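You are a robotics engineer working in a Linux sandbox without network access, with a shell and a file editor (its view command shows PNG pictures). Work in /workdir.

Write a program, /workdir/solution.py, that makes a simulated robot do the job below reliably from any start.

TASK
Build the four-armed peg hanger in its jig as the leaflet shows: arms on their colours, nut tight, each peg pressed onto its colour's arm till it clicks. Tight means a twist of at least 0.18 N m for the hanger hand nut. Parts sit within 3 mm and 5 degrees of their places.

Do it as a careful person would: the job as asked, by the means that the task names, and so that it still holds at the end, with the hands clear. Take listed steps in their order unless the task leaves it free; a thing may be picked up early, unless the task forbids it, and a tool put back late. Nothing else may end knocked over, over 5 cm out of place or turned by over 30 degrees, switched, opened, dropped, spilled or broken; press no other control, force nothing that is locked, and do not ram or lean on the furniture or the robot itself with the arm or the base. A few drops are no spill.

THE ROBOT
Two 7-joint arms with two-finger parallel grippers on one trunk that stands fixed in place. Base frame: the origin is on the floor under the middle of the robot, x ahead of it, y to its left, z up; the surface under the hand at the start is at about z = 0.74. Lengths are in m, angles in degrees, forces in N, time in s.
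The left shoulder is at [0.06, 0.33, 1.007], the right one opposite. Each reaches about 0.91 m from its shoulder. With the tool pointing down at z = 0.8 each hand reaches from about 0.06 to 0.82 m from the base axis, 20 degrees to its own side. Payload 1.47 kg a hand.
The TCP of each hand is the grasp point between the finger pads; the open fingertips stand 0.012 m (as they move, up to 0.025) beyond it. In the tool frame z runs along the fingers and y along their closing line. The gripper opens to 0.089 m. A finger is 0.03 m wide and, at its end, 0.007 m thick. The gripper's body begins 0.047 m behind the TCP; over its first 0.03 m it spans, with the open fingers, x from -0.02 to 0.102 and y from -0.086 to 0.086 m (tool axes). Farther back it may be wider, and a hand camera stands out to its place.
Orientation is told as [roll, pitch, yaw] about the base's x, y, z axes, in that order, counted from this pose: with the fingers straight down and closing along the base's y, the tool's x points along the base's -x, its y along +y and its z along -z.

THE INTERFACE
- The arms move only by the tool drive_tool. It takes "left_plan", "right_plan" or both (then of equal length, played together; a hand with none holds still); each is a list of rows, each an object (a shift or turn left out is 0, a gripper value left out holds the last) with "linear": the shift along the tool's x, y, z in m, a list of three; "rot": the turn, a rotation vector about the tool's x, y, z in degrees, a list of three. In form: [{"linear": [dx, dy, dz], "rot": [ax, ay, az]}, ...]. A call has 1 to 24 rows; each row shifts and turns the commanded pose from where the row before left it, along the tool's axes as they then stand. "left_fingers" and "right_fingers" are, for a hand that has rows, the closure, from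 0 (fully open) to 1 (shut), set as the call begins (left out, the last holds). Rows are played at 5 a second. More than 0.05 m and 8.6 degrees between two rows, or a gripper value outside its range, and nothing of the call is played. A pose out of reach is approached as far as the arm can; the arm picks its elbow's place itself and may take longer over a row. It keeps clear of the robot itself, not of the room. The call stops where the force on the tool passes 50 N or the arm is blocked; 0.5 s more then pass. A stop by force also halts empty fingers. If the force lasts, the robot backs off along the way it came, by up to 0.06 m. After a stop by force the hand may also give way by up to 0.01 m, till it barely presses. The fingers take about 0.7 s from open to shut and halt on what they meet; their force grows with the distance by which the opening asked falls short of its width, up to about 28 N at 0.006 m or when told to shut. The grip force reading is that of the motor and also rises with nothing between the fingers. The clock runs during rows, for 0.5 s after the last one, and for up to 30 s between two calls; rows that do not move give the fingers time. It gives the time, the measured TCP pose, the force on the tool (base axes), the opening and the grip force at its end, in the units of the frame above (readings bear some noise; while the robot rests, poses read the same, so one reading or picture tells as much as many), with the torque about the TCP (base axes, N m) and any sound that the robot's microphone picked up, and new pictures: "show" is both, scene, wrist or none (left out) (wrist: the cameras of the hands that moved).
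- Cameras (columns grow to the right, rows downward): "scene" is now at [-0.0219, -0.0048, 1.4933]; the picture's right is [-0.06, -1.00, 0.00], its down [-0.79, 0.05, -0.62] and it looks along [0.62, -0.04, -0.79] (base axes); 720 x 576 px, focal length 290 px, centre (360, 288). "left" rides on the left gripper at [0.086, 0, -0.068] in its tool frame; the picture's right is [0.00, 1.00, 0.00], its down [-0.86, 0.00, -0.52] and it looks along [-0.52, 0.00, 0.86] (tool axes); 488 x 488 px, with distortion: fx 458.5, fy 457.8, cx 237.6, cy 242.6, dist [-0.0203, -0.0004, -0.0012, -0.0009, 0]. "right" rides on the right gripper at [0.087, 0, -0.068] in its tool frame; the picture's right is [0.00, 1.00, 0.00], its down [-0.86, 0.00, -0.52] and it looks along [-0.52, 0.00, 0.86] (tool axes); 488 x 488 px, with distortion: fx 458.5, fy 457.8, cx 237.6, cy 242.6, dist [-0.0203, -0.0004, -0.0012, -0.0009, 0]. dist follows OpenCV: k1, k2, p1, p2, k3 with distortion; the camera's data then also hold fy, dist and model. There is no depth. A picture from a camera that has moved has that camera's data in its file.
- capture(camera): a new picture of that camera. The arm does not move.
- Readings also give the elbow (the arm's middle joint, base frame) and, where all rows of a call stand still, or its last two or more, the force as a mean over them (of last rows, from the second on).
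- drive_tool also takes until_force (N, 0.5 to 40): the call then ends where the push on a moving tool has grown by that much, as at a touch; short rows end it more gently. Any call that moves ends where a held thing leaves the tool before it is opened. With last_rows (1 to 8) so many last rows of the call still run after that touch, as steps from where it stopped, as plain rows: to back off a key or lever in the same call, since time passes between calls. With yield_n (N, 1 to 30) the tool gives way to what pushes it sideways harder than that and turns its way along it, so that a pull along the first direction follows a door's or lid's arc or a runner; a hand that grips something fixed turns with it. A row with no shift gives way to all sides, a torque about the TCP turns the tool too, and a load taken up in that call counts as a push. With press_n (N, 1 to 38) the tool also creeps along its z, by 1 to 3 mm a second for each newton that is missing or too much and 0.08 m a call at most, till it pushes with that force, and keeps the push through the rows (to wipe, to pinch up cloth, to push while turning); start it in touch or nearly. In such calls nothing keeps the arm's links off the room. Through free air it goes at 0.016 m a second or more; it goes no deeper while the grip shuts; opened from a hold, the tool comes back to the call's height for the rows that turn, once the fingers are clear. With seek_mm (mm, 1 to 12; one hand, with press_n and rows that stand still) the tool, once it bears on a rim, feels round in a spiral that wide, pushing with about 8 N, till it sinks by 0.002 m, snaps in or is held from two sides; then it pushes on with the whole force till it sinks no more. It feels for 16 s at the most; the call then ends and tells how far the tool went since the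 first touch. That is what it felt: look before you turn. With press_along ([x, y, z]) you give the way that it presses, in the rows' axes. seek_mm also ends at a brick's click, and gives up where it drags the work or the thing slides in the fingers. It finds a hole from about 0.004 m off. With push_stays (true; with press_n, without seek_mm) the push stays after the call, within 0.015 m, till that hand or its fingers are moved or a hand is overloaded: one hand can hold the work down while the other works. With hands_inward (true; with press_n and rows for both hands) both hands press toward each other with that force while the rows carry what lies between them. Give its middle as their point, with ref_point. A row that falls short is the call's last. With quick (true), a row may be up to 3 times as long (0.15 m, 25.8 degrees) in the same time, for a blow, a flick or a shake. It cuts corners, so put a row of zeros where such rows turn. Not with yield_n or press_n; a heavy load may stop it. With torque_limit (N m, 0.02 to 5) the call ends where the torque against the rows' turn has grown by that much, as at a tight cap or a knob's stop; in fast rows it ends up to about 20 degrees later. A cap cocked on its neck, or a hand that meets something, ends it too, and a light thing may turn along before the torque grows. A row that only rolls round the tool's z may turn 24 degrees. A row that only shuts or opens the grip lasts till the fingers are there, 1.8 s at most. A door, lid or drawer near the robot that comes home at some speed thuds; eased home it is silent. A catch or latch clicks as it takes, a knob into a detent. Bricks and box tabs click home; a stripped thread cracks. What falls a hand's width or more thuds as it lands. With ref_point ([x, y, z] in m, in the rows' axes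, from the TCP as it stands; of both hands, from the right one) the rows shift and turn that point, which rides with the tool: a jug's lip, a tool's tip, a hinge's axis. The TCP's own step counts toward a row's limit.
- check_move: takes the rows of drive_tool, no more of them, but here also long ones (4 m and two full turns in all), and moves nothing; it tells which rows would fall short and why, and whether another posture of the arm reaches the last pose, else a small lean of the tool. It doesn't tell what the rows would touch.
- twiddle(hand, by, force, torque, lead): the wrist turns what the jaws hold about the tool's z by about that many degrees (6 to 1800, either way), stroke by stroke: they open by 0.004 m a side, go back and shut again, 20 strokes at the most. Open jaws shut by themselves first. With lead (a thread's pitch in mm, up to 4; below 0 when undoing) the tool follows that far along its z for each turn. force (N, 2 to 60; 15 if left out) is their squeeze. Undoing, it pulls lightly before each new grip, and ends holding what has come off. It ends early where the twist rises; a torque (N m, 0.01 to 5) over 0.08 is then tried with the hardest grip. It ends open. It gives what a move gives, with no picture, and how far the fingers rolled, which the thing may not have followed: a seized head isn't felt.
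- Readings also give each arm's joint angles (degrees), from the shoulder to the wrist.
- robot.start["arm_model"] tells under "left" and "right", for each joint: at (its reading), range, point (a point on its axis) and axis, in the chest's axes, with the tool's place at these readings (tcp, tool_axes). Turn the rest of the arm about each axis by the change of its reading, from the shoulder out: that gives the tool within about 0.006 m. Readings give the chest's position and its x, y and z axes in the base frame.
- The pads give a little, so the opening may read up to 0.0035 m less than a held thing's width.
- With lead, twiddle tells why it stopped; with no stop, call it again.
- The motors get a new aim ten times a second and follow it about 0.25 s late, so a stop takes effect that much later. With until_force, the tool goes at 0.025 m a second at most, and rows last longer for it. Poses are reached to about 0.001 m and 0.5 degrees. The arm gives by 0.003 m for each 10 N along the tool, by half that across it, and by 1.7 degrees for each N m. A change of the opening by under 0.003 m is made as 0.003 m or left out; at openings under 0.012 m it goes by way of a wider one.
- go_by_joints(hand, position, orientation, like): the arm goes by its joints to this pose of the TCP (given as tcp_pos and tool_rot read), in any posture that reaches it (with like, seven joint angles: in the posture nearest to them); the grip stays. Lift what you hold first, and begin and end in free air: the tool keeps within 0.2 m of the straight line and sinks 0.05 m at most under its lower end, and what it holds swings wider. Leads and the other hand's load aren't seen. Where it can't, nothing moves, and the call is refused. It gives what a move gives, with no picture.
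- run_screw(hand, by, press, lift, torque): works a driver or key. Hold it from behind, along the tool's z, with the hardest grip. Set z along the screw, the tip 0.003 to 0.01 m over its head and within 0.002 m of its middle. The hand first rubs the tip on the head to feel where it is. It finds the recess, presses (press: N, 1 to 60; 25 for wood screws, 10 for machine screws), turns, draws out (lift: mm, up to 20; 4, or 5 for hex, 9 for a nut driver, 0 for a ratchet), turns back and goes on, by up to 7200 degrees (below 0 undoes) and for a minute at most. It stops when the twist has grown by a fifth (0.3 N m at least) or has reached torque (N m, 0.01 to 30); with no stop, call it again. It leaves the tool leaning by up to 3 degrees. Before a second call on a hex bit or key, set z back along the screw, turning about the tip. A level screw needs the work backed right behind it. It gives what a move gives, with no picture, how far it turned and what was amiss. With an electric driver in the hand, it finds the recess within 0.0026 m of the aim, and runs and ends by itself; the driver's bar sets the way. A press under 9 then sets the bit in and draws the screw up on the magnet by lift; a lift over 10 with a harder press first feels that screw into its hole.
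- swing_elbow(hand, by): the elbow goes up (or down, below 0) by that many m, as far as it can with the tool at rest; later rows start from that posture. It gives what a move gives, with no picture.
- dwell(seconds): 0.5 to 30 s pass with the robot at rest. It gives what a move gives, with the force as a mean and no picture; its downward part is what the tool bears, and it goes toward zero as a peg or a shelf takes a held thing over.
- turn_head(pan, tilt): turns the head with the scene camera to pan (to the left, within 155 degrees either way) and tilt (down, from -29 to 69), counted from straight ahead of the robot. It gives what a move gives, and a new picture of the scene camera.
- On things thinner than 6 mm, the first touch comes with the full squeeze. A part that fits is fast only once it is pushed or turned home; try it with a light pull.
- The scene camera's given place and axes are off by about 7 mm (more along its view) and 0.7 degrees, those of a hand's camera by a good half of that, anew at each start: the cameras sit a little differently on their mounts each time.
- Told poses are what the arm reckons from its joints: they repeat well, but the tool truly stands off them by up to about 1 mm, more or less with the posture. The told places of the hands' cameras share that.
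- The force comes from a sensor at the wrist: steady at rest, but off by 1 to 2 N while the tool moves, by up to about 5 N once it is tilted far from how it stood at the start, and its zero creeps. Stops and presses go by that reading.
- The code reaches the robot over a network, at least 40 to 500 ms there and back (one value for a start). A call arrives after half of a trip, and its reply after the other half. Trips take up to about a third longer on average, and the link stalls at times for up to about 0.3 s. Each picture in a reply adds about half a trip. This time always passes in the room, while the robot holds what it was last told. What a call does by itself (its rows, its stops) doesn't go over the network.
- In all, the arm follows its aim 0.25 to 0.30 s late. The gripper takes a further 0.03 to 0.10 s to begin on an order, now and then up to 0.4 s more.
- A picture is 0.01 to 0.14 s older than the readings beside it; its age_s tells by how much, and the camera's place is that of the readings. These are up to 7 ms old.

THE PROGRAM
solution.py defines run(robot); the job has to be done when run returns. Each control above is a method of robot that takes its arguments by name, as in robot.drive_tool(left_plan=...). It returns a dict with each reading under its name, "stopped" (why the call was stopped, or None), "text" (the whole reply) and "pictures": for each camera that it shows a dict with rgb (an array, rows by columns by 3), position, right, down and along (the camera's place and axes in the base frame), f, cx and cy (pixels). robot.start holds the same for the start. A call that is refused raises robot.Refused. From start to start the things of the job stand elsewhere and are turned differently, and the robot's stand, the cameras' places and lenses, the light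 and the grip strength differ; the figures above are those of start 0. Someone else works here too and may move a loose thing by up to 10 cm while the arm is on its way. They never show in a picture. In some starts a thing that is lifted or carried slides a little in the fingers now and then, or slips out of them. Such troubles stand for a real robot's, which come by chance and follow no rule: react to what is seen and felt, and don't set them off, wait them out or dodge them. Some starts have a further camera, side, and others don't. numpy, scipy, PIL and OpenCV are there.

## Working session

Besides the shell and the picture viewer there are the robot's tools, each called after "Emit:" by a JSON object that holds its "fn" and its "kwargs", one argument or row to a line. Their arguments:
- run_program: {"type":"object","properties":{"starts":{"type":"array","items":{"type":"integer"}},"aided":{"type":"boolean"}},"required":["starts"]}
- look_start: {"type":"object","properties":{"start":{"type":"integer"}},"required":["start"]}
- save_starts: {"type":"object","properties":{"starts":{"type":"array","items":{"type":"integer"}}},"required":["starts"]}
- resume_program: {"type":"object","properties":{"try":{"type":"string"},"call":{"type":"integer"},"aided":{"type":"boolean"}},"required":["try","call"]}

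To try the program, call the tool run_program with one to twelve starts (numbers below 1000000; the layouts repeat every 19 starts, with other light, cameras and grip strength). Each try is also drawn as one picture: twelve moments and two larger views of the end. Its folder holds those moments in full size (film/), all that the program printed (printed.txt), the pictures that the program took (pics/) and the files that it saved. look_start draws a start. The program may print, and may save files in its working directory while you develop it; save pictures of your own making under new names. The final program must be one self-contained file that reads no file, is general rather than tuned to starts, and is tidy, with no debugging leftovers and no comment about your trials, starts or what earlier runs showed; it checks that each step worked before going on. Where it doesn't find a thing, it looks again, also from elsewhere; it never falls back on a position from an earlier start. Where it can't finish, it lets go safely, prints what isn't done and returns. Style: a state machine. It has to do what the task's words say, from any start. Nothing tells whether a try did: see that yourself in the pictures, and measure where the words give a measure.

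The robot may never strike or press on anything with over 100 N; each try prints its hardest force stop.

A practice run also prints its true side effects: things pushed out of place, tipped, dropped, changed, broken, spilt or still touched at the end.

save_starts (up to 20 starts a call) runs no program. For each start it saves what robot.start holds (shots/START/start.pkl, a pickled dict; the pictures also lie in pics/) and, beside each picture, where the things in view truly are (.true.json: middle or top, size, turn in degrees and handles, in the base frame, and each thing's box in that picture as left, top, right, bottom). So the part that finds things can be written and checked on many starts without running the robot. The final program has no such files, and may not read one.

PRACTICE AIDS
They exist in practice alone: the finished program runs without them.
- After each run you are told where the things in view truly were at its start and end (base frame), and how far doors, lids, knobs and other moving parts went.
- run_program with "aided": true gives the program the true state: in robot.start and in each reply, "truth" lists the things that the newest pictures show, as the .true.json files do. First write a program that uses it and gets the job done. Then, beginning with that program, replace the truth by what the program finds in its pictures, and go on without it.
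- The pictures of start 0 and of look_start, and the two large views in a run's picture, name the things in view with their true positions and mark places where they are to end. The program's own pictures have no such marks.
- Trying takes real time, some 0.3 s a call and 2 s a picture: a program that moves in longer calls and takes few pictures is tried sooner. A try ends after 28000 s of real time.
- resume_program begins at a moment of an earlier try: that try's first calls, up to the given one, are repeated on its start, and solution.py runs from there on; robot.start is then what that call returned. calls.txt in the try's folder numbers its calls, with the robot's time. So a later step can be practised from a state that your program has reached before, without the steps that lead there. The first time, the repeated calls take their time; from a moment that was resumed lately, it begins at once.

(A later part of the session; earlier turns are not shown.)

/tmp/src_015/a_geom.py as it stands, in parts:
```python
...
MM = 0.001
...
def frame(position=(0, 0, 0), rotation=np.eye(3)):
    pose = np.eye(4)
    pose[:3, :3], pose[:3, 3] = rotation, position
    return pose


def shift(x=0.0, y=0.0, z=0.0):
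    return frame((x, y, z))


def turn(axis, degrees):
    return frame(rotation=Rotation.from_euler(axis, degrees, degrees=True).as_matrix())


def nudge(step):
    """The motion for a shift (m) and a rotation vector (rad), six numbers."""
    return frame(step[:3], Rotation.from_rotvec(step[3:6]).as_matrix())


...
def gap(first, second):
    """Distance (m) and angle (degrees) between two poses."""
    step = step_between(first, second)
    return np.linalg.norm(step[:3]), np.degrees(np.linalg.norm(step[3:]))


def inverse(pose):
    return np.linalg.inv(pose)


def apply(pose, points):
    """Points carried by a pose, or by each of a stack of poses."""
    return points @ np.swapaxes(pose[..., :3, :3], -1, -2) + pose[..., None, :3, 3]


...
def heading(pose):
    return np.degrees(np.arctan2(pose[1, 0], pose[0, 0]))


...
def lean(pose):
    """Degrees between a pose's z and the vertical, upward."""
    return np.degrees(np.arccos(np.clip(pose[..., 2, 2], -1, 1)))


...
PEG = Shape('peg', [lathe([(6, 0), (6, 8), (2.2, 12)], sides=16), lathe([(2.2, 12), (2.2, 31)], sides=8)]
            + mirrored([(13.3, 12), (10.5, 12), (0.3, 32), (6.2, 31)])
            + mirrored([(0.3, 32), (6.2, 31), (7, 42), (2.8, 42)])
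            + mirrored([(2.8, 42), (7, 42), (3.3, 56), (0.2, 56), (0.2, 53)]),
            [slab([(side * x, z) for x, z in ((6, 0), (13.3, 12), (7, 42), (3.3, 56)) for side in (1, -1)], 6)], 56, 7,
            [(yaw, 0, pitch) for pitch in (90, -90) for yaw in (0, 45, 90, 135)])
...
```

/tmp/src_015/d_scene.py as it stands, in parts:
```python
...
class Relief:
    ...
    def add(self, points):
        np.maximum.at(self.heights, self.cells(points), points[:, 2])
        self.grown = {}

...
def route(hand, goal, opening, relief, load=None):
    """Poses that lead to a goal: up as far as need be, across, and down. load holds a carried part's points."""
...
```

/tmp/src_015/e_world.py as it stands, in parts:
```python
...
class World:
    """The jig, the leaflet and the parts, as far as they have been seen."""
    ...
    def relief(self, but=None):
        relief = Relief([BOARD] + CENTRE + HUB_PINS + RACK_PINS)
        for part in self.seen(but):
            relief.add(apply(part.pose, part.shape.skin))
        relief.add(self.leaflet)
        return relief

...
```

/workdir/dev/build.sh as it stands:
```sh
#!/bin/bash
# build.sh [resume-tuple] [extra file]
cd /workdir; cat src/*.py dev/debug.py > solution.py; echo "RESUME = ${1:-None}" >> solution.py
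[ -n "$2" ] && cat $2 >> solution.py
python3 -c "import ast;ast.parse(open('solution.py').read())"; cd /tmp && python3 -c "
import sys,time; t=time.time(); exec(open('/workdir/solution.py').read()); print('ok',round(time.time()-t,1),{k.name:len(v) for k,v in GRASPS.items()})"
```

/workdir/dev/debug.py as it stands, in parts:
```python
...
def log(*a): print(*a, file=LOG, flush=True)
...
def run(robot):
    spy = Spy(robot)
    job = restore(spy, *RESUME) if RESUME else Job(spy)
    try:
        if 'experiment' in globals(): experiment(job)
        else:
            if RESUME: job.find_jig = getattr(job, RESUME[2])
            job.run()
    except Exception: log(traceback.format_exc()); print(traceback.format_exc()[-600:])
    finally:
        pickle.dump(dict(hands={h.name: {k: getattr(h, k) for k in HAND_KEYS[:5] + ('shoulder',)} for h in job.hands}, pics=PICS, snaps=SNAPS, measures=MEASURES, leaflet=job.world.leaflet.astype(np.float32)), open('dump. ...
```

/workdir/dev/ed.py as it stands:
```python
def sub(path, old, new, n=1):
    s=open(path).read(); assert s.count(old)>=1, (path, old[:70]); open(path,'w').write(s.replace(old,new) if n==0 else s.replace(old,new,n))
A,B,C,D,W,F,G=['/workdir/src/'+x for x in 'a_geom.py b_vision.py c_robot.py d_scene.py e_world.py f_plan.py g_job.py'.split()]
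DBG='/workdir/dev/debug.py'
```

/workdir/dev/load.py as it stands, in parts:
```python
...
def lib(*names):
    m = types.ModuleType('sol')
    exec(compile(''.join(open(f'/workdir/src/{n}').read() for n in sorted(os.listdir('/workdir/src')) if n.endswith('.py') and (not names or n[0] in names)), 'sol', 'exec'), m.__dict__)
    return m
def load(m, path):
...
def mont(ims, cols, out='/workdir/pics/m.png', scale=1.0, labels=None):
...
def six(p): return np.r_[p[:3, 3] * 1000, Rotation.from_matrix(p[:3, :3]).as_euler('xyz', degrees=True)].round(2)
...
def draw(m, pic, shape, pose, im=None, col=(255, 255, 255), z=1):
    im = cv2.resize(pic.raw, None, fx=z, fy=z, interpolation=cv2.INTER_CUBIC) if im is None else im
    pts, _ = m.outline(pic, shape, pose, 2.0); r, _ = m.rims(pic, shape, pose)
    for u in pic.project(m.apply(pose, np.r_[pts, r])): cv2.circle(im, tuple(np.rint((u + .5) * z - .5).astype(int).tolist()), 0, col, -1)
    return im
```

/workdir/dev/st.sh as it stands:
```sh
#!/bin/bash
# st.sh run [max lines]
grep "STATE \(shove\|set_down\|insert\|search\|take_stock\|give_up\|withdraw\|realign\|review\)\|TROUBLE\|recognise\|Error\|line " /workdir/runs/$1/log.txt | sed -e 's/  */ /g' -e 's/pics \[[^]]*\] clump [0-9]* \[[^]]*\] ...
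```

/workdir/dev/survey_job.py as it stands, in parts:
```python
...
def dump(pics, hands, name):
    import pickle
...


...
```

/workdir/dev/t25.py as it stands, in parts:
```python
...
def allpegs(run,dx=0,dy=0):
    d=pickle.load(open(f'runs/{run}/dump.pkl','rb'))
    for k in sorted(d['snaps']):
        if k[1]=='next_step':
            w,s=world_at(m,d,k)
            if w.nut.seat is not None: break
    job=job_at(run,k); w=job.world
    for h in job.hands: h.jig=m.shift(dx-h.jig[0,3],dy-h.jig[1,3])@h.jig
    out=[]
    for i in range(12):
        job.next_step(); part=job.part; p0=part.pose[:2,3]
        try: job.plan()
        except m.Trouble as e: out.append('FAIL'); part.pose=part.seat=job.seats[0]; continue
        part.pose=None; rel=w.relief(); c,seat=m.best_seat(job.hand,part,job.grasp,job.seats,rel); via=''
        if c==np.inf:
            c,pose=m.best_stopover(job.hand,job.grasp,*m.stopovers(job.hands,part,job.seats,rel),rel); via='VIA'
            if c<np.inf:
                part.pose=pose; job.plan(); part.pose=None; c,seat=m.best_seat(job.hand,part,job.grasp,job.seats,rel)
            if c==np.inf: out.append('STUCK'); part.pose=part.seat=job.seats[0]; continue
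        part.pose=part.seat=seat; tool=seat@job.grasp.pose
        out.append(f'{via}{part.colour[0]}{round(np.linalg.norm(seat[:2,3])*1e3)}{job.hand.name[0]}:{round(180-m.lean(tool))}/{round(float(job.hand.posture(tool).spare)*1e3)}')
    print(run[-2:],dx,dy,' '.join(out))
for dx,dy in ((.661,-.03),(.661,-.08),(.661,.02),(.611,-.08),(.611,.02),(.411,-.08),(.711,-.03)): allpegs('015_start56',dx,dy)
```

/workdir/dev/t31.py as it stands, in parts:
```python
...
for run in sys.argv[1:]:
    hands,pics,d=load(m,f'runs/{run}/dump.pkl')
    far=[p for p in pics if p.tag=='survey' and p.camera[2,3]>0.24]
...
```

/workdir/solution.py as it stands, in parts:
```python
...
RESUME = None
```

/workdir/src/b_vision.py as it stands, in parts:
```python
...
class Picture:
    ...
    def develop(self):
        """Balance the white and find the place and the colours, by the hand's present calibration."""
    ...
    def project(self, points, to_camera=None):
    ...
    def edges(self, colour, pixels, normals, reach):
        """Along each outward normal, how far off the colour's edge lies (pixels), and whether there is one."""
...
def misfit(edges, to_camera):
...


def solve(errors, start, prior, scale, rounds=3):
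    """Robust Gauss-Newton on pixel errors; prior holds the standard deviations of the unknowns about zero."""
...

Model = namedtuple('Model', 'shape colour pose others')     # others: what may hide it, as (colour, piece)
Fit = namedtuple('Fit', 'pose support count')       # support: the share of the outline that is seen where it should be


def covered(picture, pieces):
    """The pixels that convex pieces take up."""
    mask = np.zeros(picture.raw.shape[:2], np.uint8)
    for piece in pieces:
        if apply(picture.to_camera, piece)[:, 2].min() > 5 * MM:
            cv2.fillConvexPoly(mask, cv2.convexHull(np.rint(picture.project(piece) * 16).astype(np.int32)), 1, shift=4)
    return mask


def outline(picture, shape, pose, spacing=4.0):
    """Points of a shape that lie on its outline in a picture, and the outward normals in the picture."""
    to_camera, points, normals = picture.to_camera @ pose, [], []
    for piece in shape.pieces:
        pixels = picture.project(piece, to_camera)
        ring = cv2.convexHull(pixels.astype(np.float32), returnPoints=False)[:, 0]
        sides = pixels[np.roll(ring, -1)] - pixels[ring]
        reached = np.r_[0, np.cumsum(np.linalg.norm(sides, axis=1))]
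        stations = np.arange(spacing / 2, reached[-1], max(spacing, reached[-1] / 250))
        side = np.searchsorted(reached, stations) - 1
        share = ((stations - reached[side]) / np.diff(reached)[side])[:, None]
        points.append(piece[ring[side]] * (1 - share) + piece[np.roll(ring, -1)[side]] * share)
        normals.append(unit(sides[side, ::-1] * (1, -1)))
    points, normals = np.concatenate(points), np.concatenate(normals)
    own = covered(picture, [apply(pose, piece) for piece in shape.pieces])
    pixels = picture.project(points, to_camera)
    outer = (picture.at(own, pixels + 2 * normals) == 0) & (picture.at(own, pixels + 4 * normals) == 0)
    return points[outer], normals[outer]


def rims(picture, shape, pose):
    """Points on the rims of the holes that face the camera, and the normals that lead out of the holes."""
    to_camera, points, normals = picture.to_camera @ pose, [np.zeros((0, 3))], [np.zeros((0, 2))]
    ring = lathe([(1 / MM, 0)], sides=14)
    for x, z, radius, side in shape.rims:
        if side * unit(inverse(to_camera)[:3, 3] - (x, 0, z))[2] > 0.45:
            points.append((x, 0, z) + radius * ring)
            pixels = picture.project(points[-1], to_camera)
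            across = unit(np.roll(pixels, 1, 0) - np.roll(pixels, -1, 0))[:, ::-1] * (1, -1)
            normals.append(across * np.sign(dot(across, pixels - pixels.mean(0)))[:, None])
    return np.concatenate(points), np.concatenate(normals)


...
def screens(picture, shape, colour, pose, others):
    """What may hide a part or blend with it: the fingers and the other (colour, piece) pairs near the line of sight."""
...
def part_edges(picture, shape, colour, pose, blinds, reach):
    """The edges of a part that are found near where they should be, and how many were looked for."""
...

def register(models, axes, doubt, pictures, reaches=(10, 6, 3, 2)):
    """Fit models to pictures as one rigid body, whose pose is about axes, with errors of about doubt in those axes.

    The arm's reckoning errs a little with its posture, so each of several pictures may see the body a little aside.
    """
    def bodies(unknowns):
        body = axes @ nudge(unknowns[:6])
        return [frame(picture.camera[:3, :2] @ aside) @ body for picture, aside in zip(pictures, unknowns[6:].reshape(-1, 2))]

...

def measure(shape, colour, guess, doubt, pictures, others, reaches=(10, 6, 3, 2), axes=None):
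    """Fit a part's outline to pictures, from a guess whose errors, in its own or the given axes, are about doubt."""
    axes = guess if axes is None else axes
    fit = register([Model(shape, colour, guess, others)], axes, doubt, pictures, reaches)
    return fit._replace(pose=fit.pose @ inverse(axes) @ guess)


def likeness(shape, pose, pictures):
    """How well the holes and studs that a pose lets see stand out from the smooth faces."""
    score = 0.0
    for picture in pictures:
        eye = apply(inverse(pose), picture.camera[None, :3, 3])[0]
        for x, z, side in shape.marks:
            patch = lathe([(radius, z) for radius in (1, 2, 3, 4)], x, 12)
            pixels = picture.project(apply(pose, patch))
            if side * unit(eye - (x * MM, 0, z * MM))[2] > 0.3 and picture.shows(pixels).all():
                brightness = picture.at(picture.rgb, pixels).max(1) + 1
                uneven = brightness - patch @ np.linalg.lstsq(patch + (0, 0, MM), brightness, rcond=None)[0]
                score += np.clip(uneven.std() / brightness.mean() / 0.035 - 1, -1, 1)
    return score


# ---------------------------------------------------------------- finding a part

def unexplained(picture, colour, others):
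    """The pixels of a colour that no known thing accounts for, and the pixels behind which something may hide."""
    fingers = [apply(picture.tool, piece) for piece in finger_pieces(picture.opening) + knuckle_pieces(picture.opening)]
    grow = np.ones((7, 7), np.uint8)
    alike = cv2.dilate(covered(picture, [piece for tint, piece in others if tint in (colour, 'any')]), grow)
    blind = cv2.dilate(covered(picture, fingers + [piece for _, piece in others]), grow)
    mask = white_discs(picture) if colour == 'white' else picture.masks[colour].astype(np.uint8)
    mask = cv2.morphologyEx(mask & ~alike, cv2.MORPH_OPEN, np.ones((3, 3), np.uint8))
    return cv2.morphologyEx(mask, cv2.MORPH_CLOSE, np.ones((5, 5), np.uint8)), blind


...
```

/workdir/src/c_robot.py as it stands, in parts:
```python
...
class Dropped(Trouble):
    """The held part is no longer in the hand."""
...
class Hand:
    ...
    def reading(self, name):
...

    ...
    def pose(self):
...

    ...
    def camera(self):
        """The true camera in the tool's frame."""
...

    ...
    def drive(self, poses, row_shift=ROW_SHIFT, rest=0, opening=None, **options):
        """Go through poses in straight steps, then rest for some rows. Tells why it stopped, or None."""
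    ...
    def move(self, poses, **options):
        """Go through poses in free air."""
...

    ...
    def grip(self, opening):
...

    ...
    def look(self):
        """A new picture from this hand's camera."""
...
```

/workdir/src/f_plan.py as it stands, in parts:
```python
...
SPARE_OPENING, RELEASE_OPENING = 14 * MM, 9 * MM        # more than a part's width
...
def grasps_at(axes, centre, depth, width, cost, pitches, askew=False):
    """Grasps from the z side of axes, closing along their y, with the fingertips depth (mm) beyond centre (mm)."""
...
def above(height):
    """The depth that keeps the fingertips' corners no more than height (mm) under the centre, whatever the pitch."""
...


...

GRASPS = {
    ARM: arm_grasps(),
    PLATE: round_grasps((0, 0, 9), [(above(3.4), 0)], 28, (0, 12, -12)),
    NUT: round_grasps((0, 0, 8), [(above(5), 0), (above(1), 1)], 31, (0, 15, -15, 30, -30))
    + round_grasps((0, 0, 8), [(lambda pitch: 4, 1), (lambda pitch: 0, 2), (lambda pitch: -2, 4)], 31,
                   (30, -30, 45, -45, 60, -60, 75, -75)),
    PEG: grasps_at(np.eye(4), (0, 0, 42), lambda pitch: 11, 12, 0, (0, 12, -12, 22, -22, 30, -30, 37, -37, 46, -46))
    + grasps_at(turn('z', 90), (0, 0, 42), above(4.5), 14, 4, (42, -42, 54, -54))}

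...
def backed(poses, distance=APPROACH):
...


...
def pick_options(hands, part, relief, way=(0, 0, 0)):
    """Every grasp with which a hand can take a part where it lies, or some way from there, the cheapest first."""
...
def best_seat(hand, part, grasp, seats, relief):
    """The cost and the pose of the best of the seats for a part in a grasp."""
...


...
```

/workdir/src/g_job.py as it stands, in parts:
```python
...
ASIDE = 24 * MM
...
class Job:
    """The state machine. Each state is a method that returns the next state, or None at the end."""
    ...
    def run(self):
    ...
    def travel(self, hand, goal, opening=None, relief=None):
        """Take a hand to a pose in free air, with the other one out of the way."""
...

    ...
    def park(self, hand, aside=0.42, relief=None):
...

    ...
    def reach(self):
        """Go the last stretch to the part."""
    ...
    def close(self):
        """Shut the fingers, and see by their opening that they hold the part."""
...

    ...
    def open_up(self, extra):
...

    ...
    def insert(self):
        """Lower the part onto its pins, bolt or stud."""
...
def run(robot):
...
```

```bash
cd /workdir && python3 - <<'E'
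import sys; sys.path.insert(0,'dev')
from ed import *
sub('/workdir/dev/t25.py',"{round(180-m.lean(tool))}/","{round(six(job.grasp.pose)[4])}/")
sub('/workdir/dev/t25.py',"((.661,-.03),(.661,-.08),(.661,.02),(.611,-.08),(.611,.02),(.411,-.08),(.711,-.03))","((.661,-.03),(.661,-.08),(.661,.02),(.611,-.08),(.611,.02),(.611,-.03),(.561,-.03))")
E
python3 dev/t25.py
python3 - <<'E'
import sys; sys.path.insert(0,'dev')
from load import *
m=lib()
for g in m.GRASPS[m.PEG][:22]: print(six(g.pose)[3:], round(g.cost,2), g.pose[2,0].round(2))
E
```

```text
56 0.661 -0.03 p74r:12/32 p114r:12/18 p154r:22/21 y153l:-37/17 y113l:30/18 y73l:22/18 b74r:0/54 b114l:0/114 b154l:0/151 g73r:0/103 g113r:0/138 g153r:22/80
56 0.661 -0.08 p74r:12/51 p114r:12/34 p154r:22/38 VIAy153r:-22/10 VIAy113r:-22/47 y73r:-12/42 b74r:0/79 b114l:0/90 b154l:0/128 g73r:0/121 g113r:0/155 g153r:22/99
56 0.661 0.02 p154r:30/13 p114r:22/13 p74l:-12/16 y73l:12/28 y113l:22/31 y153l:22/18 b74l:0/99 b114r:0/32 b154l:0/171 g73r:0/81 g113r:0/118 g153r:22/58
56 0.611 -0.08 p74r:0/72 p114r:0/53 p154r:0/33 y73l:12/20 y113l:22/23 y153l:22/16 b74r:0/121 b114l:0/130 b154l:0/168 g73r:0/166 g113r:0/200 g153r:22/143
56 0.611 0.02 p74r:0/35 p114r:12/41 p154r:12/29 y73l:0/52 y113l:0/36 y153l:22/62 b74r:0/65 b114l:0/179 b154l:0/215 g73r:0/123 g113r:0/160 g153r:22/99
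56 0.611 -0.03 p74r:0/55 p114r:0/39 p154r:12/47 y73l:0/31 y113l:12/37 y153l:22/40 b74r:0/95 b114l:0/156 b154l:0/193 g73r:0/146 g113r:0/182 g153r:22/123
56 0.561 -0.03 p74r:0/100 p114r:0/85 p154r:0/68 y73l:0/74 y113l:0/62 y153l:22/82 b74r:0/133 b114l:0/197 b154l:0/215 g73r:0/188 g113r:0/224 g153r:22/164
[180.   0. 180.] 0.0 -0.0
[180. -12. 180.] 0.12 0.21
[180.  12. 180.] 0.12 -0.21
[180. -22. 180.] 0.4 0.37
[180.  22. 180.] 0.4 -0.37
[180. -30. 180.] 0.73 0.5
[180.  30. 180.] 0.73 -0.5
[180. -37. 180.] 1.12 0.6
[180.  37. 180.] 1.12 -0.6
[180. -46. 180.] 1.73 0.72
[180.  46. 180.] 1.73 -0.72
[180.   0.  -0.] 0.0 -0.0
[180.  12.   0.] 0.12 -0.21
[180. -12.  -0.] 0.12 0.21
[180.  22.   0.] 0.4 -0.37
[180. -22.  -0.] 0.4 0.37
[180.  30.   0.] 0.73 -0.5
[180. -30.  -0.] 0.73 0.5
[180.  37.   0.] 1.12 -0.6
[180. -37.  -0.] 1.12 0.6
[180.  46.   0.] 1.73 -0.72
[180. -46.  -0.] 1.73 0.72
```

```bash
cd /workdir && python3 - <<'E'
import sys; sys.path.insert(0,'dev')
from ed import *
sub(F,'''GRASPS = {
''','''def peg_grasps():
    """Grasps by a peg's flat sides, dearer where the camera would look straight down the peg, and by its edges."""
    square = grasps_at(np.eye(4), (0, 0, 42), lambda pitch: 11, 12, 0, (0, 12, -12, 22, -22, 30, -30, 37, -37, 46, -46))
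    return ([grasp._replace(cost=grasp.cost + (max(0, grasp.pose[2, 0] - 0.25) / 0.16) ** 2) for grasp in square]
            + grasps_at(turn('z', 90), (0, 0, 42), above(4.5), 14, 4, (42, -42, 54, -54)))


GRASPS = {
''')
sub(F,'''    PEG: grasps_at(np.eye(4), (0, 0, 42), lambda pitch: 11, 12, 0, (0, 12, -12, 22, -22, 30, -30, 37, -37, 46, -46))
    + grasps_at(turn('z', 90), (0, 0, 42), above(4.5), 14, 4, (42, -42, 54, -54))}''','''    PEG: peg_grasps()}''')
E
python3 dev/t25.py
```

```text
56 0.661 -0.03 p74r:12/32 p114r:12/18 p154r:22/21 y153l:37/17 y113l:30/18 y73l:22/18 b74r:0/54 b114l:0/114 b154l:0/151 g73r:0/103 g113r:0/138 g153r:22/80
56 0.661 -0.08 p74r:12/51 p114r:12/34 p154r:22/38 VIAy153r:-22/10 VIAy113r:-22/47 y73r:-12/42 b74r:0/79 b114l:0/90 b154l:0/128 g73r:0/121 g113r:0/155 g153r:22/99
56 0.661 0.02 p154r:30/13 p114r:22/13 p74l:-12/16 y73l:12/28 y113l:22/31 y153l:22/18 b74l:0/99 b114r:0/32 b154l:0/171 g73r:0/81 g113r:0/118 g153r:22/58
56 0.611 -0.08 p74r:0/72 p114r:0/53 p154r:0/33 y73l:12/20 y113l:22/23 y153l:22/16 b74r:0/121 b114l:0/130 b154l:0/168 g73r:0/166 g113r:0/200 g153r:22/143
56 0.611 0.02 p74r:0/35 p114r:12/41 p154r:12/29 y73l:0/52 y113l:0/36 y153l:22/62 b74r:0/65 b114l:0/179 b154l:0/215 g73r:0/123 g113r:0/160 g153r:22/99
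56 0.611 -0.03 p74r:0/55 p114r:0/39 p154r:12/47 y73l:0/31 y113l:12/37 y153l:22/40 b74r:0/95 b114l:0/156 b154l:0/193 g73r:0/146 g113r:0/182 g153r:22/123
56 0.561 -0.03 p74r:0/100 p114r:0/85 p154r:0/68 y73l:0/74 y113l:0/62 y153l:22/82 b74r:0/133 b114l:0/197 b154l:0/215 g73r:0/188 g113r:0/224 g153r:22/164
```

```bash
cd /workdir && cat > dev/exp_nut.py <<'E'

def experiment(job):
    job.find_jig = getattr(job, RESUME[2]); job.run()
    nut = job.world.nut
    opt = [o for o in pick_options(job.hands, nut, job.world.relief(nut)) if lean(o.grasp.pose) > 176][0]
    job.part, job.hand, job.grasp = nut, opt.hand, opt.grasp; hand = opt.hand
    job.travel(hand, backed(nut.pose @ job.grasp.pose), job.grasp.opening); hand.look(); job.reach()
    hand.drive([], rest=3); t0 = hand.reading('wrist_torque')[2]
    job.close(); hand.drive([], rest=3); h0 = heading(hand.pose)
    print('NUT grip', hand.opening, round(hand.reading('wrist_torque')[2] - t0, 3))
    for k in range(10):
        hand.drive([hand.aimed @ turn('z', 0.6)], rest=3)
        t = hand.reading('wrist_torque')[2] - t0
        print('NUT', round(heading(hand.pose) - h0, 2), round(t, 3))
        if abs(t) > 0.36: break
    job.open_up(RELEASE_OPENING); job.park(hand)
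E
dev/build.sh '("/workdir/runs/019_start75/dump.pkl", 512, "next_step")' dev/exp_nut.py
```

```text
ok 1.6 {'arm': 6060, 'clamp plate': 72, 'nut': 816, 'peg': 30}
```

Emit:
{"fn": "resume_program", "kwargs": {
  "try": "019_start75",
  "call": 512
}}

```text
start 75: the program ran to its end; ended at 1400 s after 330 calls; force stops 0; side effects: none; picture: runs/020_start75/film.png
truly, at the start (base frame, m): pink hanger arm middle [0.767, -0.292, 0.762], turned 166.0 degrees; yellow hanger arm middle [0.771, 0.153, 0.762], turned -166.0 degrees; blue hanger arm middle [0.721, 0.205, 0.762], turned 0.0 degrees; green hanger arm middle [0.741, -0.178, 0.762], turned -164.0 degrees; hanger clamp plate middle [0.546, 0.348, 0.761], turned -100.0 degrees; hanger hand nut middle [0.579, -0.401, 0.762], turned 67.0 degrees; pink hanger peg middle [0.599, -0.273, 0.782], turned 0.0 degrees; pink hanger peg middle [0.599, 0.155, 0.782], turned 0.0 degrees; pink hanger peg middle [0.541, -0.331, 0.782], turned 0.0 degrees; yellow hanger peg middle [0.541, 0.213, 0.782], turned 0.0 degrees; yellow hanger peg middle [0.541, -0.215, 0.782], turned 0.0 degrees; yellow hanger peg middle [0.599, 0.271, 0.782], turned 0.0 degrees; blue hanger peg middle [0.599, 0.213, 0.782], turned 0.0 degrees; blue hanger peg middle [0.541, 0.271, 0.782], turned 0.0 degrees; blue hanger peg middle [0.599, -0.215, 0.782], turned 0.0 degrees; green hanger peg middle [0.541, -0.273, 0.782], turned 0.0 degrees
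truly, at the end (base frame, m): pink hanger arm middle [0.722, -0.093, 0.847], turned -47.0 degrees; yellow hanger arm middle [0.726, 0.031, 0.847], turned 43.0 degrees; blue hanger arm middle [0.601, 0.035, 0.847], turned 134.0 degrees; green hanger arm middle [0.598, -0.09, 0.847], turned -136.0 degrees; hanger clamp plate middle [0.662, -0.029, 0.856], turned -45.0 degrees; hanger hand nut middle [0.661, -0.029, 0.871], turned -109.0 degrees; pink hanger peg middle [0.712, -0.083, 0.877], turned 134.0 degrees; pink hanger peg middle [0.74, -0.112, 0.877], turned -47.0 degrees; pink hanger peg middle [0.767, -0.141, 0.877], turned 134.0 degrees; yellow hanger peg middle [0.744, 0.049, 0.877], turned -136.0 degrees; yellow hanger peg middle [0.773, 0.076, 0.877], turned 43.0 degrees; yellow hanger peg middle [0.715, 0.021, 0.877], turned -137.0 degrees; blue hanger peg middle [0.583, 0.053, 0.877], turned -46.0 degrees; blue hanger peg middle [0.556, 0.082, 0.877], turned -46.0 degrees; blue hanger peg middle [0.611, 0.024, 0.877], turned -46.0 degrees; green hanger peg middle [0.579, -0.107, 0.877], turned 44.0 degrees
yellow peg: its arm is not where it was
The hanger is built.
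NUT grip 0.0312 0.02
NUT -0.3 0.1
NUT -0.5 0.11
NUT -1.1 0.18
NUT -1.6 0.28
NUT -2.0 0.28
NUT -3.0 0.3
NUT -3.4 0.3
NUT -3.9 0.29
NUT -4.4 0.33
NUT -5.4 0.32
```

```bash
cd /workdir && grep "OFF" runs/020_start75/log.txt; dev/pg.sh 020_start75 2>&1 | cut -c1-230
```

```text
  OFF [np.float64(1.4), np.float64(0.8), np.float64(0.6), np.float64(1.5)]
020_start75
del #525 ye hold 0.78/68 (0.0,0.1,-0.5) ye.arm 0.43/61 (1.5,-3.6,1.8) h46.1 Trouble its arm is not where it was
rea #528 ye wo.posts 0.80/255 (-0.4,0.1,0.0) h0.0 ye.arm 0.81/130 (0.3,0.8,-0.1) h44.3 bl.arm 1.00/213 (0.7,-0.4,-0.1) h135.2 gr.arm 0.94/141 (-0.5,-0.8,0.0) h-134.6 pi.arm 0.97/90 (-0.5,0.4,-1.8) h-44.9
del #535 ye hold 0.71/58 (-0.3,0.1,2.8) hold 0.71/58 (-0.1,-0.0,0.2) ye.arm 0.40/57 (1.2,-4.2,1.5) h45.8 l p36 | touch (-0.2,-0.2,5.3) STRAIGHTEN n8 Fz20 side2.4 end (0.1,-1.0,-0.0) True+ n16 Fz20 side3.0 end (-0.1,0.4,0.2) True
del #575 ye hold 0.78/67 (0.9,-0.0,-0.9) ye.arm 0.94/125 (0.1,-0.5,0.5) h44.9 l p33 | touch (0.5,0.5,5.8) n10 Fz28 side2.1 end (-0.9,1.0,-1.7) True
del #611 ye hold 0.80/43 (1.0,0.1,0.1) ye.arm 1.00/91 (0.0,-0.8,-0.5) h44.4 l p22 | touch (-0.3,0.2,4.5) n10 Fz28 side2.2 end (-0.8,0.8,-2.2) True
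del #641 bl hold 0.96/43 (0.2,0.1,-0.2) bl.arm 1.00/65 (0.0,0.6,-0.2) h135.0 r p0 | touch (-0.0,0.4,4.9) n6 Fz16 side2.1 end (0.3,1.1,0.2) True
del #670 bl hold 0.96/43 (-0.1,0.1,-0.1) bl.arm 1.00/104 (0.0,-0.6,-0.0) h135.0 l p0 | touch (-0.0,-0.1,4.2) n5 Fz13 side3.1 end (-0.3,-0.0,-0.9) True
del #694 bl hold 0.96/43 (-0.2,-0.0,0.2) bl.arm 1.00/85 (-0.7,0.2,-0.1) h134.9 l p0 | touch (0.1,-0.3,5.5) STRAIGHTEN n8 Fz27 side4.4 end (1.1,0.2,-1.9) True+ n13 Fz27 side4.4 end (1.1,-0.5,-1.7) True
del #731 gr hold 0.95/42 (-0.0,0.1,-0.0) gr.arm 1.00/78 (0.0,2.1,-0.1) h-134.7 r p0 | touch (-0.2,-0.5,4.2) n7 Fz21 side4.3 end (0.0,-0.2,0.4) True
del #759 gr hold 0.93/40 (-0.0,0.0,-0.1) gr.arm 1.00/109 (-0.0,-0.4,0.4) h-134.3 r p0 | touch (0.2,0.1,4.8) n6 Fz18 side3.8 end (0.2,-0.0,-0.6) True
del #787 gr hold 0.98/54 (-0.5,0.0,-0.8) gr.arm 0.96/52 (-0.3,-0.2,0.0) h-134.3 r p22 | touch (-0.2,-0.0,4.1) STRAIGHTEN n6 Fz22 side2.7 end (-0.9,0.3,-1.6) True+ n14 Fz22 side2.7 end (-0.7,-1.9,-1.5) True
rea #813 gr wo.posts 0.72/243 (0.7,0.0,-0.0) h-0.0 ye.arm 0.99/117 (-0.3,0.1,0.2) h44.5 bl.arm 0.99/125 (0.2,0.3,-0.1) h134.8 gr.arm 0.99/136 (-0.4,-0.6,-0.7) h-135.0 pi.arm 0.99/121 (-0.0,-0.4,-0.5) h-45.3
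rev #820 gr
```

```bash
cd /workdir && cat > dev/t32.py <<'E'
import sys; sys.path.insert(0,'dev')
from load import *
m=lib(); MM=1e-3
hands,pics,d=load(m,'runs/020_start75/dump.pkl')
ms=d['measures']; W=m.World()
ims=[];lab=[]
for q in ms:
    if q['part']==0 and len(q['pics'])==1 and q['fit'][1]<0.6:
        p=pics[q['pics'][0]]
        ims+=[draw(m,p,m.ARM,q['guess'],z=1.5),draw(m,p,m.ARM,q['fit'][0],z=1.5),cv2.resize(p.masks['yellow'].astype(np.uint8)[...,None].repeat(3,2)*255,None,fx=1.5,fy=1.5)]; lab+=['guess','fit','mask']
        break
mont(ims,3,labels=lab)
E
python3 dev/t32.py
```

```text
(no output)
```

View /workdir/pics/m.png

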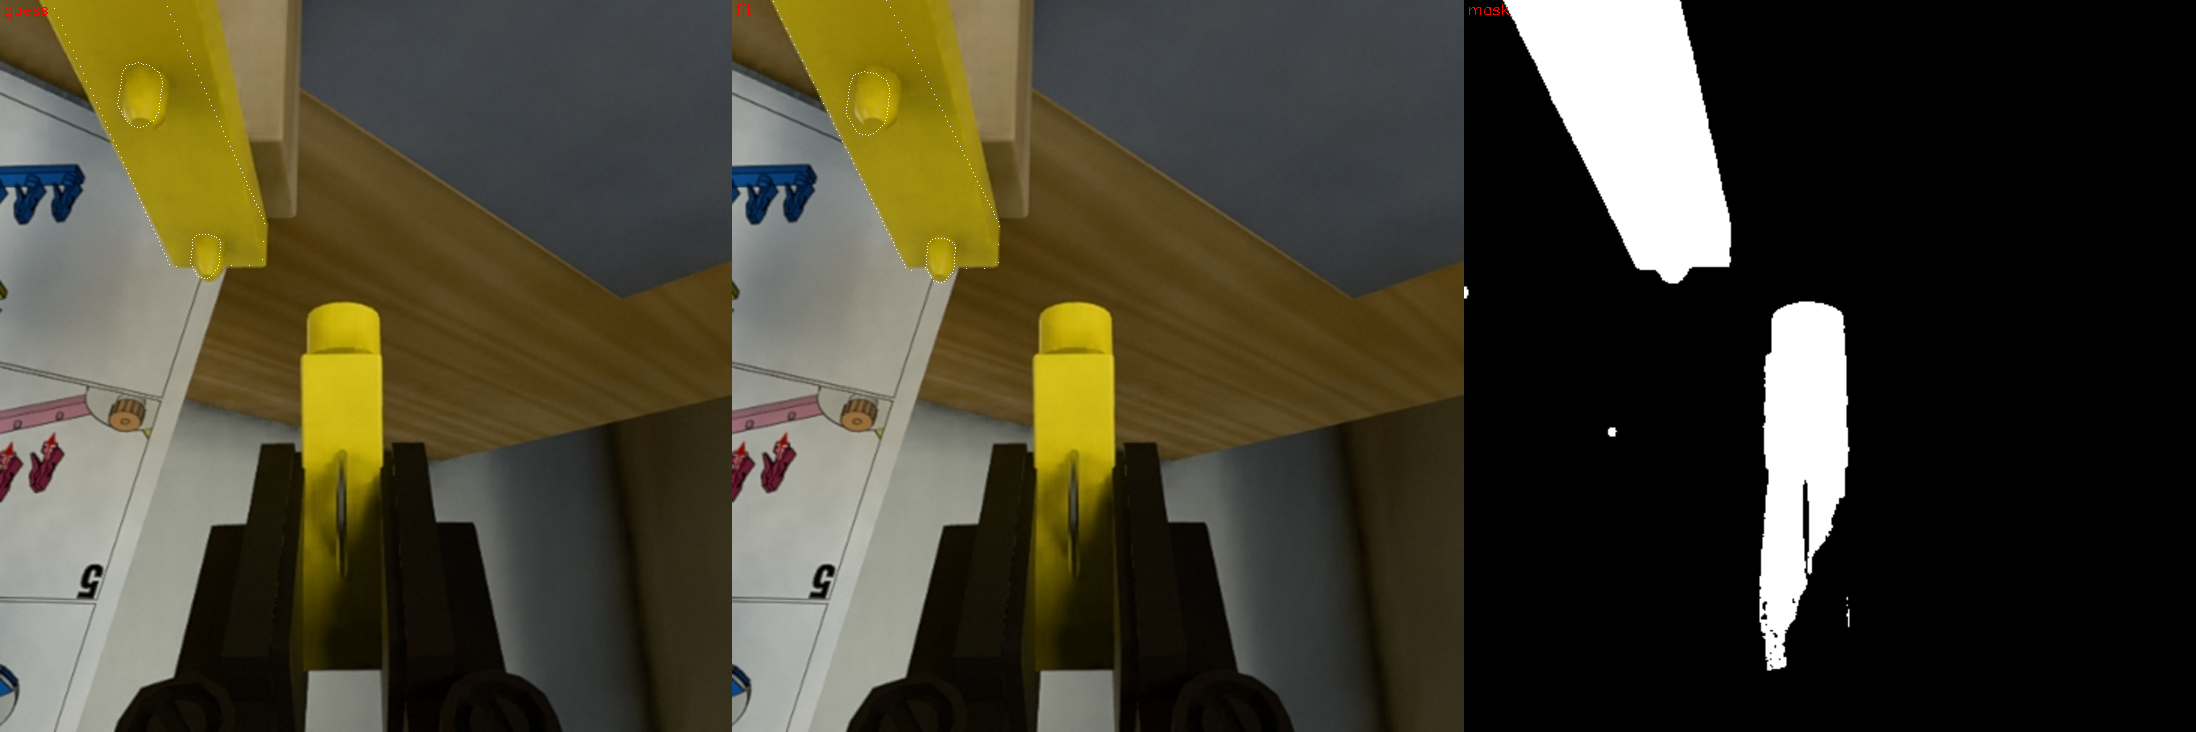

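```bash
cd /workdir && python3 - <<'E'
import sys; sys.path.insert(0,'dev')
from ed import *
sub(B,'''def covered(picture, pieces):
    """The pixels that convex pieces take up."""
    mask = np.zeros(picture.raw.shape[:2], np.uint8)
    for piece in pieces:
        if apply(picture.to_camera, piece)[:, 2].min() > 5 * MM:
            cv2.fillConvexPoly(mask, cv2.convexHull(np.rint(picture.project(piece) * 16).astype(np.int32)), 1, shift=4)
    return mask
''','''def in_front(pieces, to_camera):
    """Convex pieces, less what lies behind a camera or right beside it."""
    for piece in pieces:
        depth = apply(to_camera, piece)[:, 2] - 30 * MM
        ahead = depth > 0
        if ahead.all():
            yield piece
        elif ahead.any():
            share = depth[ahead, None] / (depth[ahead, None] - depth[~ahead])
            cuts = piece[ahead, None] + share[..., None] * (piece[~ahead] - piece[ahead, None])
            yield np.concatenate([piece[ahead], *cuts])


def covered(picture, pieces):
    """The pixels that convex pieces take up."""
    mask = np.zeros(picture.raw.shape[:2], np.uint8)
    for piece in in_front(pieces, picture.to_camera):
        cv2.fillConvexPoly(mask, cv2.convexHull(np.rint(picture.project(piece) * 16).astype(np.int32)), 1, shift=4)
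    return mask
''')
sub(B,'''    to_camera, points, normals = picture.to_camera @ pose, [], []
    for piece in shape.pieces:
''','''    to_camera, points, normals = picture.to_camera @ pose, [np.zeros((0, 3))], [np.zeros((0, 2))]
    for piece in in_front(shape.pieces, to_camera):
''')
# fold register into measure
s=open(B).read()
a=s.index('def register('); b=s.index('def likeness(')
s=s[:a]+'''def measure(shape, colour, guess, doubt, pictures, others, reaches=(10, 6, 3, 2), axes=None):
    """Fit a part's outline to pictures, from a guess whose errors, in its own or the given axes, are about doubt.

    others are the (colour, piece) pairs that may hide it. The arm's reckoning errs a little with its posture, so
    each of several pictures may see the part a little aside.
    """
    def fitted(unknowns):
        return axes @ nudge(unknowns[:6]) @ place

    def as_seen(unknowns):
        pose = fitted(unknowns)
        return [frame(picture.camera[:3, :2] @ aside) @ pose for picture, aside in zip(pictures, unknowns[6:].reshape(-1, 2))]

    def errors(unknowns):
        return np.concatenate([misfit(edges, edges.picture.to_camera @ pose)
                               for edges, pose in zip(sightings, as_seen(unknowns)) if edges])

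    axes = guess if axes is None else axes
    place = inverse(axes) @ guess
    blinds = [screens(picture, shape, colour, guess, others) for picture in pictures]
    prior = np.r_[doubt / 2, np.full(2 * len(pictures), 0.2 * MM if len(pictures) > 1 else 1e-6)]
    best = np.zeros(len(prior))
    slack = max(shape.roughness * picture.focal[0] / gap(picture.camera, guess)[0] for picture in pictures)
    for reach in np.add(reaches, round(slack)):
        sightings, sought = zip(*(part_edges(picture, shape, colour, pose, blind, reach)
                                  for picture, pose, blind in zip(pictures, as_seen(best), blinds)))
        if not any(edges and len(edges.points) for edges in sightings):
            return Fit(guess, 0.0, 0)
        best = solve(errors, best, prior, reach / 2.5)
    count = int((abs(errors(best)) < 1.2 + slack).sum())
    return Fit(fitted(best), count / sum(sought), count)


'''+s[b:]
s=s.replace('''Model = namedtuple('Model', 'shape colour pose others')     # others: what may hide it, as (colour, piece)
''','')
open(B,'w').write(s)
E
cat > dev/t33.py <<'E'
import sys,time; sys.path.insert(0,'dev')
from load import *
m=lib(); MM=1e-3
for run in sys.argv[1:]:
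    hands,pics,d=load(m,f'runs/{run}/dump.pkl'); n=0; t=time.time()
    snaps=sorted(d['snaps'])
    for q in d['measures']:
        if q['part']<0: continue
        w=m.World()
        for p,pose in zip(w.parts,q['poses']): p.pose=pose
        ps=[pics[i] for i in q['pics']]
        # jig as at that time
        for p in ps:
            call=d['pics'][pics.index(p)]['call']; ks=[k for k in snaps if k[0]<=call]
            if ks and p.tag not in('survey','find_jig'):
                s=pickle.loads(d['snaps'][ks[-1]]); p.hand.jig=s['hands'][p.hand.name]['jig']; p.develop()
        if ps[0].tag in('survey','realign'): continue
        f=w.measure(w.parts[q['part']],q['guess'],q['doubt'],ps,**q['o']); g=m.gap(f.pose,q['fit'][0]); n+=1
        if g[0]>0.3*MM or abs(f.support-q['fit'][1])>0.12: print(run,w.parts[q['part']],ps[0].tag,q['pics'],'old',round(q['fit'][1],2),q['fit'][2],'new',round(f.support,2),f.count,round(g[0]*1e3,1),round(g[1],1),six(f.pose))
    print(run,n,round(time.time()-t))
E
python3 dev/t33.py 020_start75 019_start53 | cut -c1-170
```

```text
020_start75 yellow arm deliver [2] old 0.43 61 new 0.99 108 2.4 1.9 [63.16 63.23 -0.07 -0.01  0.04 44.26]
020_start75 yellow arm deliver [7] old 0.4 57 new 1.0 107 2.1 1.7 [63.53 62.9  -0.07 -0.01  0.04 44.16]
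020_start75 59 2
019_start53 white clamp plate deliver [63] old 0.68 27 new 0.36 27 0.0 0.0 [   0.16    0.07    9.99    0.      0.   -149.76]
019_start53 116 4
```

```bash
cd /workdir && cat > dev/exp_drop.py <<'E'

DROP = dict(todo=list(DROP_SHARES), done=set())
_deliver = Job.deliver
def deliver(self):
    part, hand = self.part, self.hand
    if DROP['todo'] and part not in DROP['done'] and part.shape in DROP_SHAPES:
        DROP['done'].add(part); share = DROP['todo'].pop(0)
        cost, seat = best_seat(hand, part, self.grasp, self.seats, self.world.relief())
        if seat is not None:
            way = route(hand, seat @ shift(0, ASIDE * (part.shape is PEG), part.shape.entry + 8 * MM) @ self.grasp.pose, hand.opening, self.world.relief(), apply(inverse(self.grasp.pose), part.shape.cloud))
            hand.move(way[:max(1, round(share * len(way)))])
            log('FORCED DROP', part, six(self.held)); hand.grip(hand.opening + 5 * MM); hand.grip(0)
            raise Dropped('forced')
    return _deliver(self)
deliver.__name__ = 'deliver'; Job.deliver = deliver
STOP = lambda job: not DROP['todo'] and all(p.seat is not None for p in DROP['done'])
E
(echo "DROP_SHARES=(0.2,0.5,0.75,1.0); DROP_SHAPES=(PEG,)"; cat dev/exp_drop.py) > /tmp/x.py
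dev/build.sh '("/workdir/runs/019_start75/dump.pkl", 512, "next_step")' /tmp/x.py
```

```text
ok 1.5 {'arm': 6060, 'clamp plate': 72, 'nut': 816, 'peg': 30}
```

Emit:
{"fn": "resume_program", "kwargs": {
  "try": "019_start75",
  "call": 512
}}

```text
start 75: the program ran to its end; ended at 1523 s after 326 calls; force stops 0; side effects: none; picture: runs/021_start75/film.png
truly, at the start (base frame, m): pink hanger arm middle [0.767, -0.292, 0.762], turned 166.0 degrees; yellow hanger arm middle [0.771, 0.153, 0.762], turned -166.0 degrees; blue hanger arm middle [0.721, 0.205, 0.762], turned 0.0 degrees; green hanger arm middle [0.741, -0.178, 0.762], turned -164.0 degrees; hanger clamp plate middle [0.546, 0.348, 0.761], turned -100.0 degrees; hanger hand nut middle [0.579, -0.401, 0.762], turned 67.0 degrees; pink hanger peg middle [0.599, -0.273, 0.782], turned 0.0 degrees; pink hanger peg middle [0.599, 0.155, 0.782], turned 0.0 degrees; pink hanger peg middle [0.541, -0.331, 0.782], turned 0.0 degrees; yellow hanger peg middle [0.541, 0.213, 0.782], turned 0.0 degrees; yellow hanger peg middle [0.541, -0.215, 0.782], turned 0.0 degrees; yellow hanger peg middle [0.599, 0.271, 0.782], turned 0.0 degrees; blue hanger peg middle [0.599, 0.213, 0.782], turned 0.0 degrees; blue hanger peg middle [0.541, 0.271, 0.782], turned 0.0 degrees; blue hanger peg middle [0.599, -0.215, 0.782], turned 0.0 degrees; green hanger peg middle [0.541, -0.273, 0.782], turned 0.0 degrees
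truly, at the end (base frame, m): pink hanger arm middle [0.724, -0.091, 0.847], turned -45.0 degrees; yellow hanger arm middle [0.724, 0.033, 0.847], turned 45.0 degrees; blue hanger arm middle [0.599, 0.034, 0.847], turned 135.0 degrees; green hanger arm middle [0.599, -0.091, 0.847], turned -135.0 degrees; hanger clamp plate middle [0.662, -0.029, 0.856], turned -43.0 degrees; hanger hand nut middle [0.661, -0.029, 0.871], turned -104.0 degrees; pink hanger peg middle [0.713, -0.081, 0.877], turned 135.0 degrees; pink hanger peg middle [0.742, -0.109, 0.877], turned -45.0 degrees; pink hanger peg middle [0.77, -0.138, 0.877], turned 135.0 degrees; yellow hanger peg middle [0.636, 0.148, 0.766], turned 110.0 degrees; yellow hanger peg middle [0.771, 0.079, 0.877], turned -135.0 degrees; yellow hanger peg middle [0.599, 0.271, 0.782], turned 0.0 degrees; blue hanger peg middle [0.599, 0.213, 0.782], turned 0.0 degrees; blue hanger peg middle [0.541, 0.271, 0.782], turned 0.0 degrees; blue hanger peg middle [0.599, -0.215, 0.782], turned 0.0 degrees; green hanger peg middle [0.541, -0.273, 0.782], turned 0.0 degrees
yellow peg: forced
yellow peg: forced
yellow peg: no grasp reaches it
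yellow peg: no grasp reaches it
yellow peg: no grasp reaches it
yellow peg: no grasp reaches it
yellow peg: no grasp reaches it
yellow peg: no grasp reaches it
yellow peg: no grasp reaches it
yellow peg: no grasp reaches it
yellow peg: no grasp reaches it
yellow peg: no grasp reaches it
yellow peg: no grasp reaches it
yellow peg: no grasp reaches it
yellow peg: no grasp reaches it
yellow peg: no grasp reaches it
yellow peg: no grasp reaches it
Not fitted: yellow peg, yellow peg, blue peg, blue peg, blue peg, green peg, green peg, green peg
```

```bash
cd /workdir; grep "FORCED" runs/021_start75/log.txt; dev/st.sh 021_start75 30; grep -n "STATE plan" runs/021_start75/log.txt | head
```

```text
FORCED DROP yellow peg [ -96.51 -152.19   51.17    0.04    0.6     6.91]
FORCED DROP yellow peg [-13.56 143.06  23.71  -0.11 -18.22 -67.07]
STATE search #531 yellow peg
 recognise yellow peg  sup 0.84 n 293 pose [-121.02 -175.99 -78.64 90.54 -1.74 -124.95]
STATE set_down #557 yellow peg
 recognise yellow peg  sup 0.88 n 186 pose [ 90.52 -207.85 -84.67 -0.11 -0.14 -31.79]
STATE insert #588 yellow peg
STATE search #626 yellow peg
 recognise yellow peg  sup 0.98 n 260 pose [ -16.51 151.59 -70.47 -176. 85.18 -66.5 ]
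TROUBLE Lost no grasp reaches it
 recognise yellow peg  sup 0.97 n 262 pose [ -16.56 151.48 -70.6 -177.21 85.24 -67.78]
TROUBLE Lost no grasp reaches it
 recognise yellow peg  sup 0.98 n 266 pose [ -16.55 151.57 -70.43 -175.56 85.26 -66.07]
TROUBLE Lost no grasp reaches it
STATE take_stock #655 yellow peg
 recognise yellow peg  sup 0.94 n 217 pose [-16.91 151.73 -70.65 175.22 85.76 -75.49]
 recognise yellow peg  sup 0.96 n 276 pose [-16.55 151.59 -70.59 179.38 85.3 -71.12]
TROUBLE Lost no grasp reaches it
 recognise yellow peg  sup 0.98 n 266 pose [ -16.58 151.51 -70.34 -177.19 85.22 -67.74]
TROUBLE Lost no grasp reaches it
 recognise yellow peg  sup 0.98 n 266 pose [ -16.57 151.57 -70.69 -174.29 85.27 -64.81]
TROUBLE Lost no grasp reaches it
 recognise yellow peg  sup 0.98 n 269 pose [ -16.55 151.44 -70.67 -174.28 85.22 -64.88]
TROUBLE Lost no grasp reaches it
STATE take_stock #718 yellow peg
 recognise yellow peg  sup 0.95 n 218 pose [-16.78 151.55 -70.97 172.17 85.87 -78.48]
 recognise yellow peg  sup 0.95 n 280 pose [-16.58 151.58 -70.71 177.35 85.34 -73.14]
TROUBLE Lost no grasp reaches it
 recognise yellow peg  sup 1.00 n 266 pose [ -16.54 151.5 -70.35 -177.21 85.15 -67.77]
TROUBLE Lost no grasp reaches it
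 recognise yellow peg  sup 0.97 n 265 pose [ -16.42 151.5 -70.45 -175.63 85.2 -66.15]
TROUBLE Lost no grasp reaches it
2:STATE plan #512 yellow peg
50:STATE plan #547 yellow peg
93:STATE plan #575 yellow peg
146:STATE plan #609 yellow peg
190:STATE plan #640 yellow peg
203:STATE plan #647 yellow peg
216:STATE plan #654 yellow peg
266:STATE plan #696 yellow peg
279:STATE plan #703 yellow peg
292:STATE plan #710 yellow peg
```

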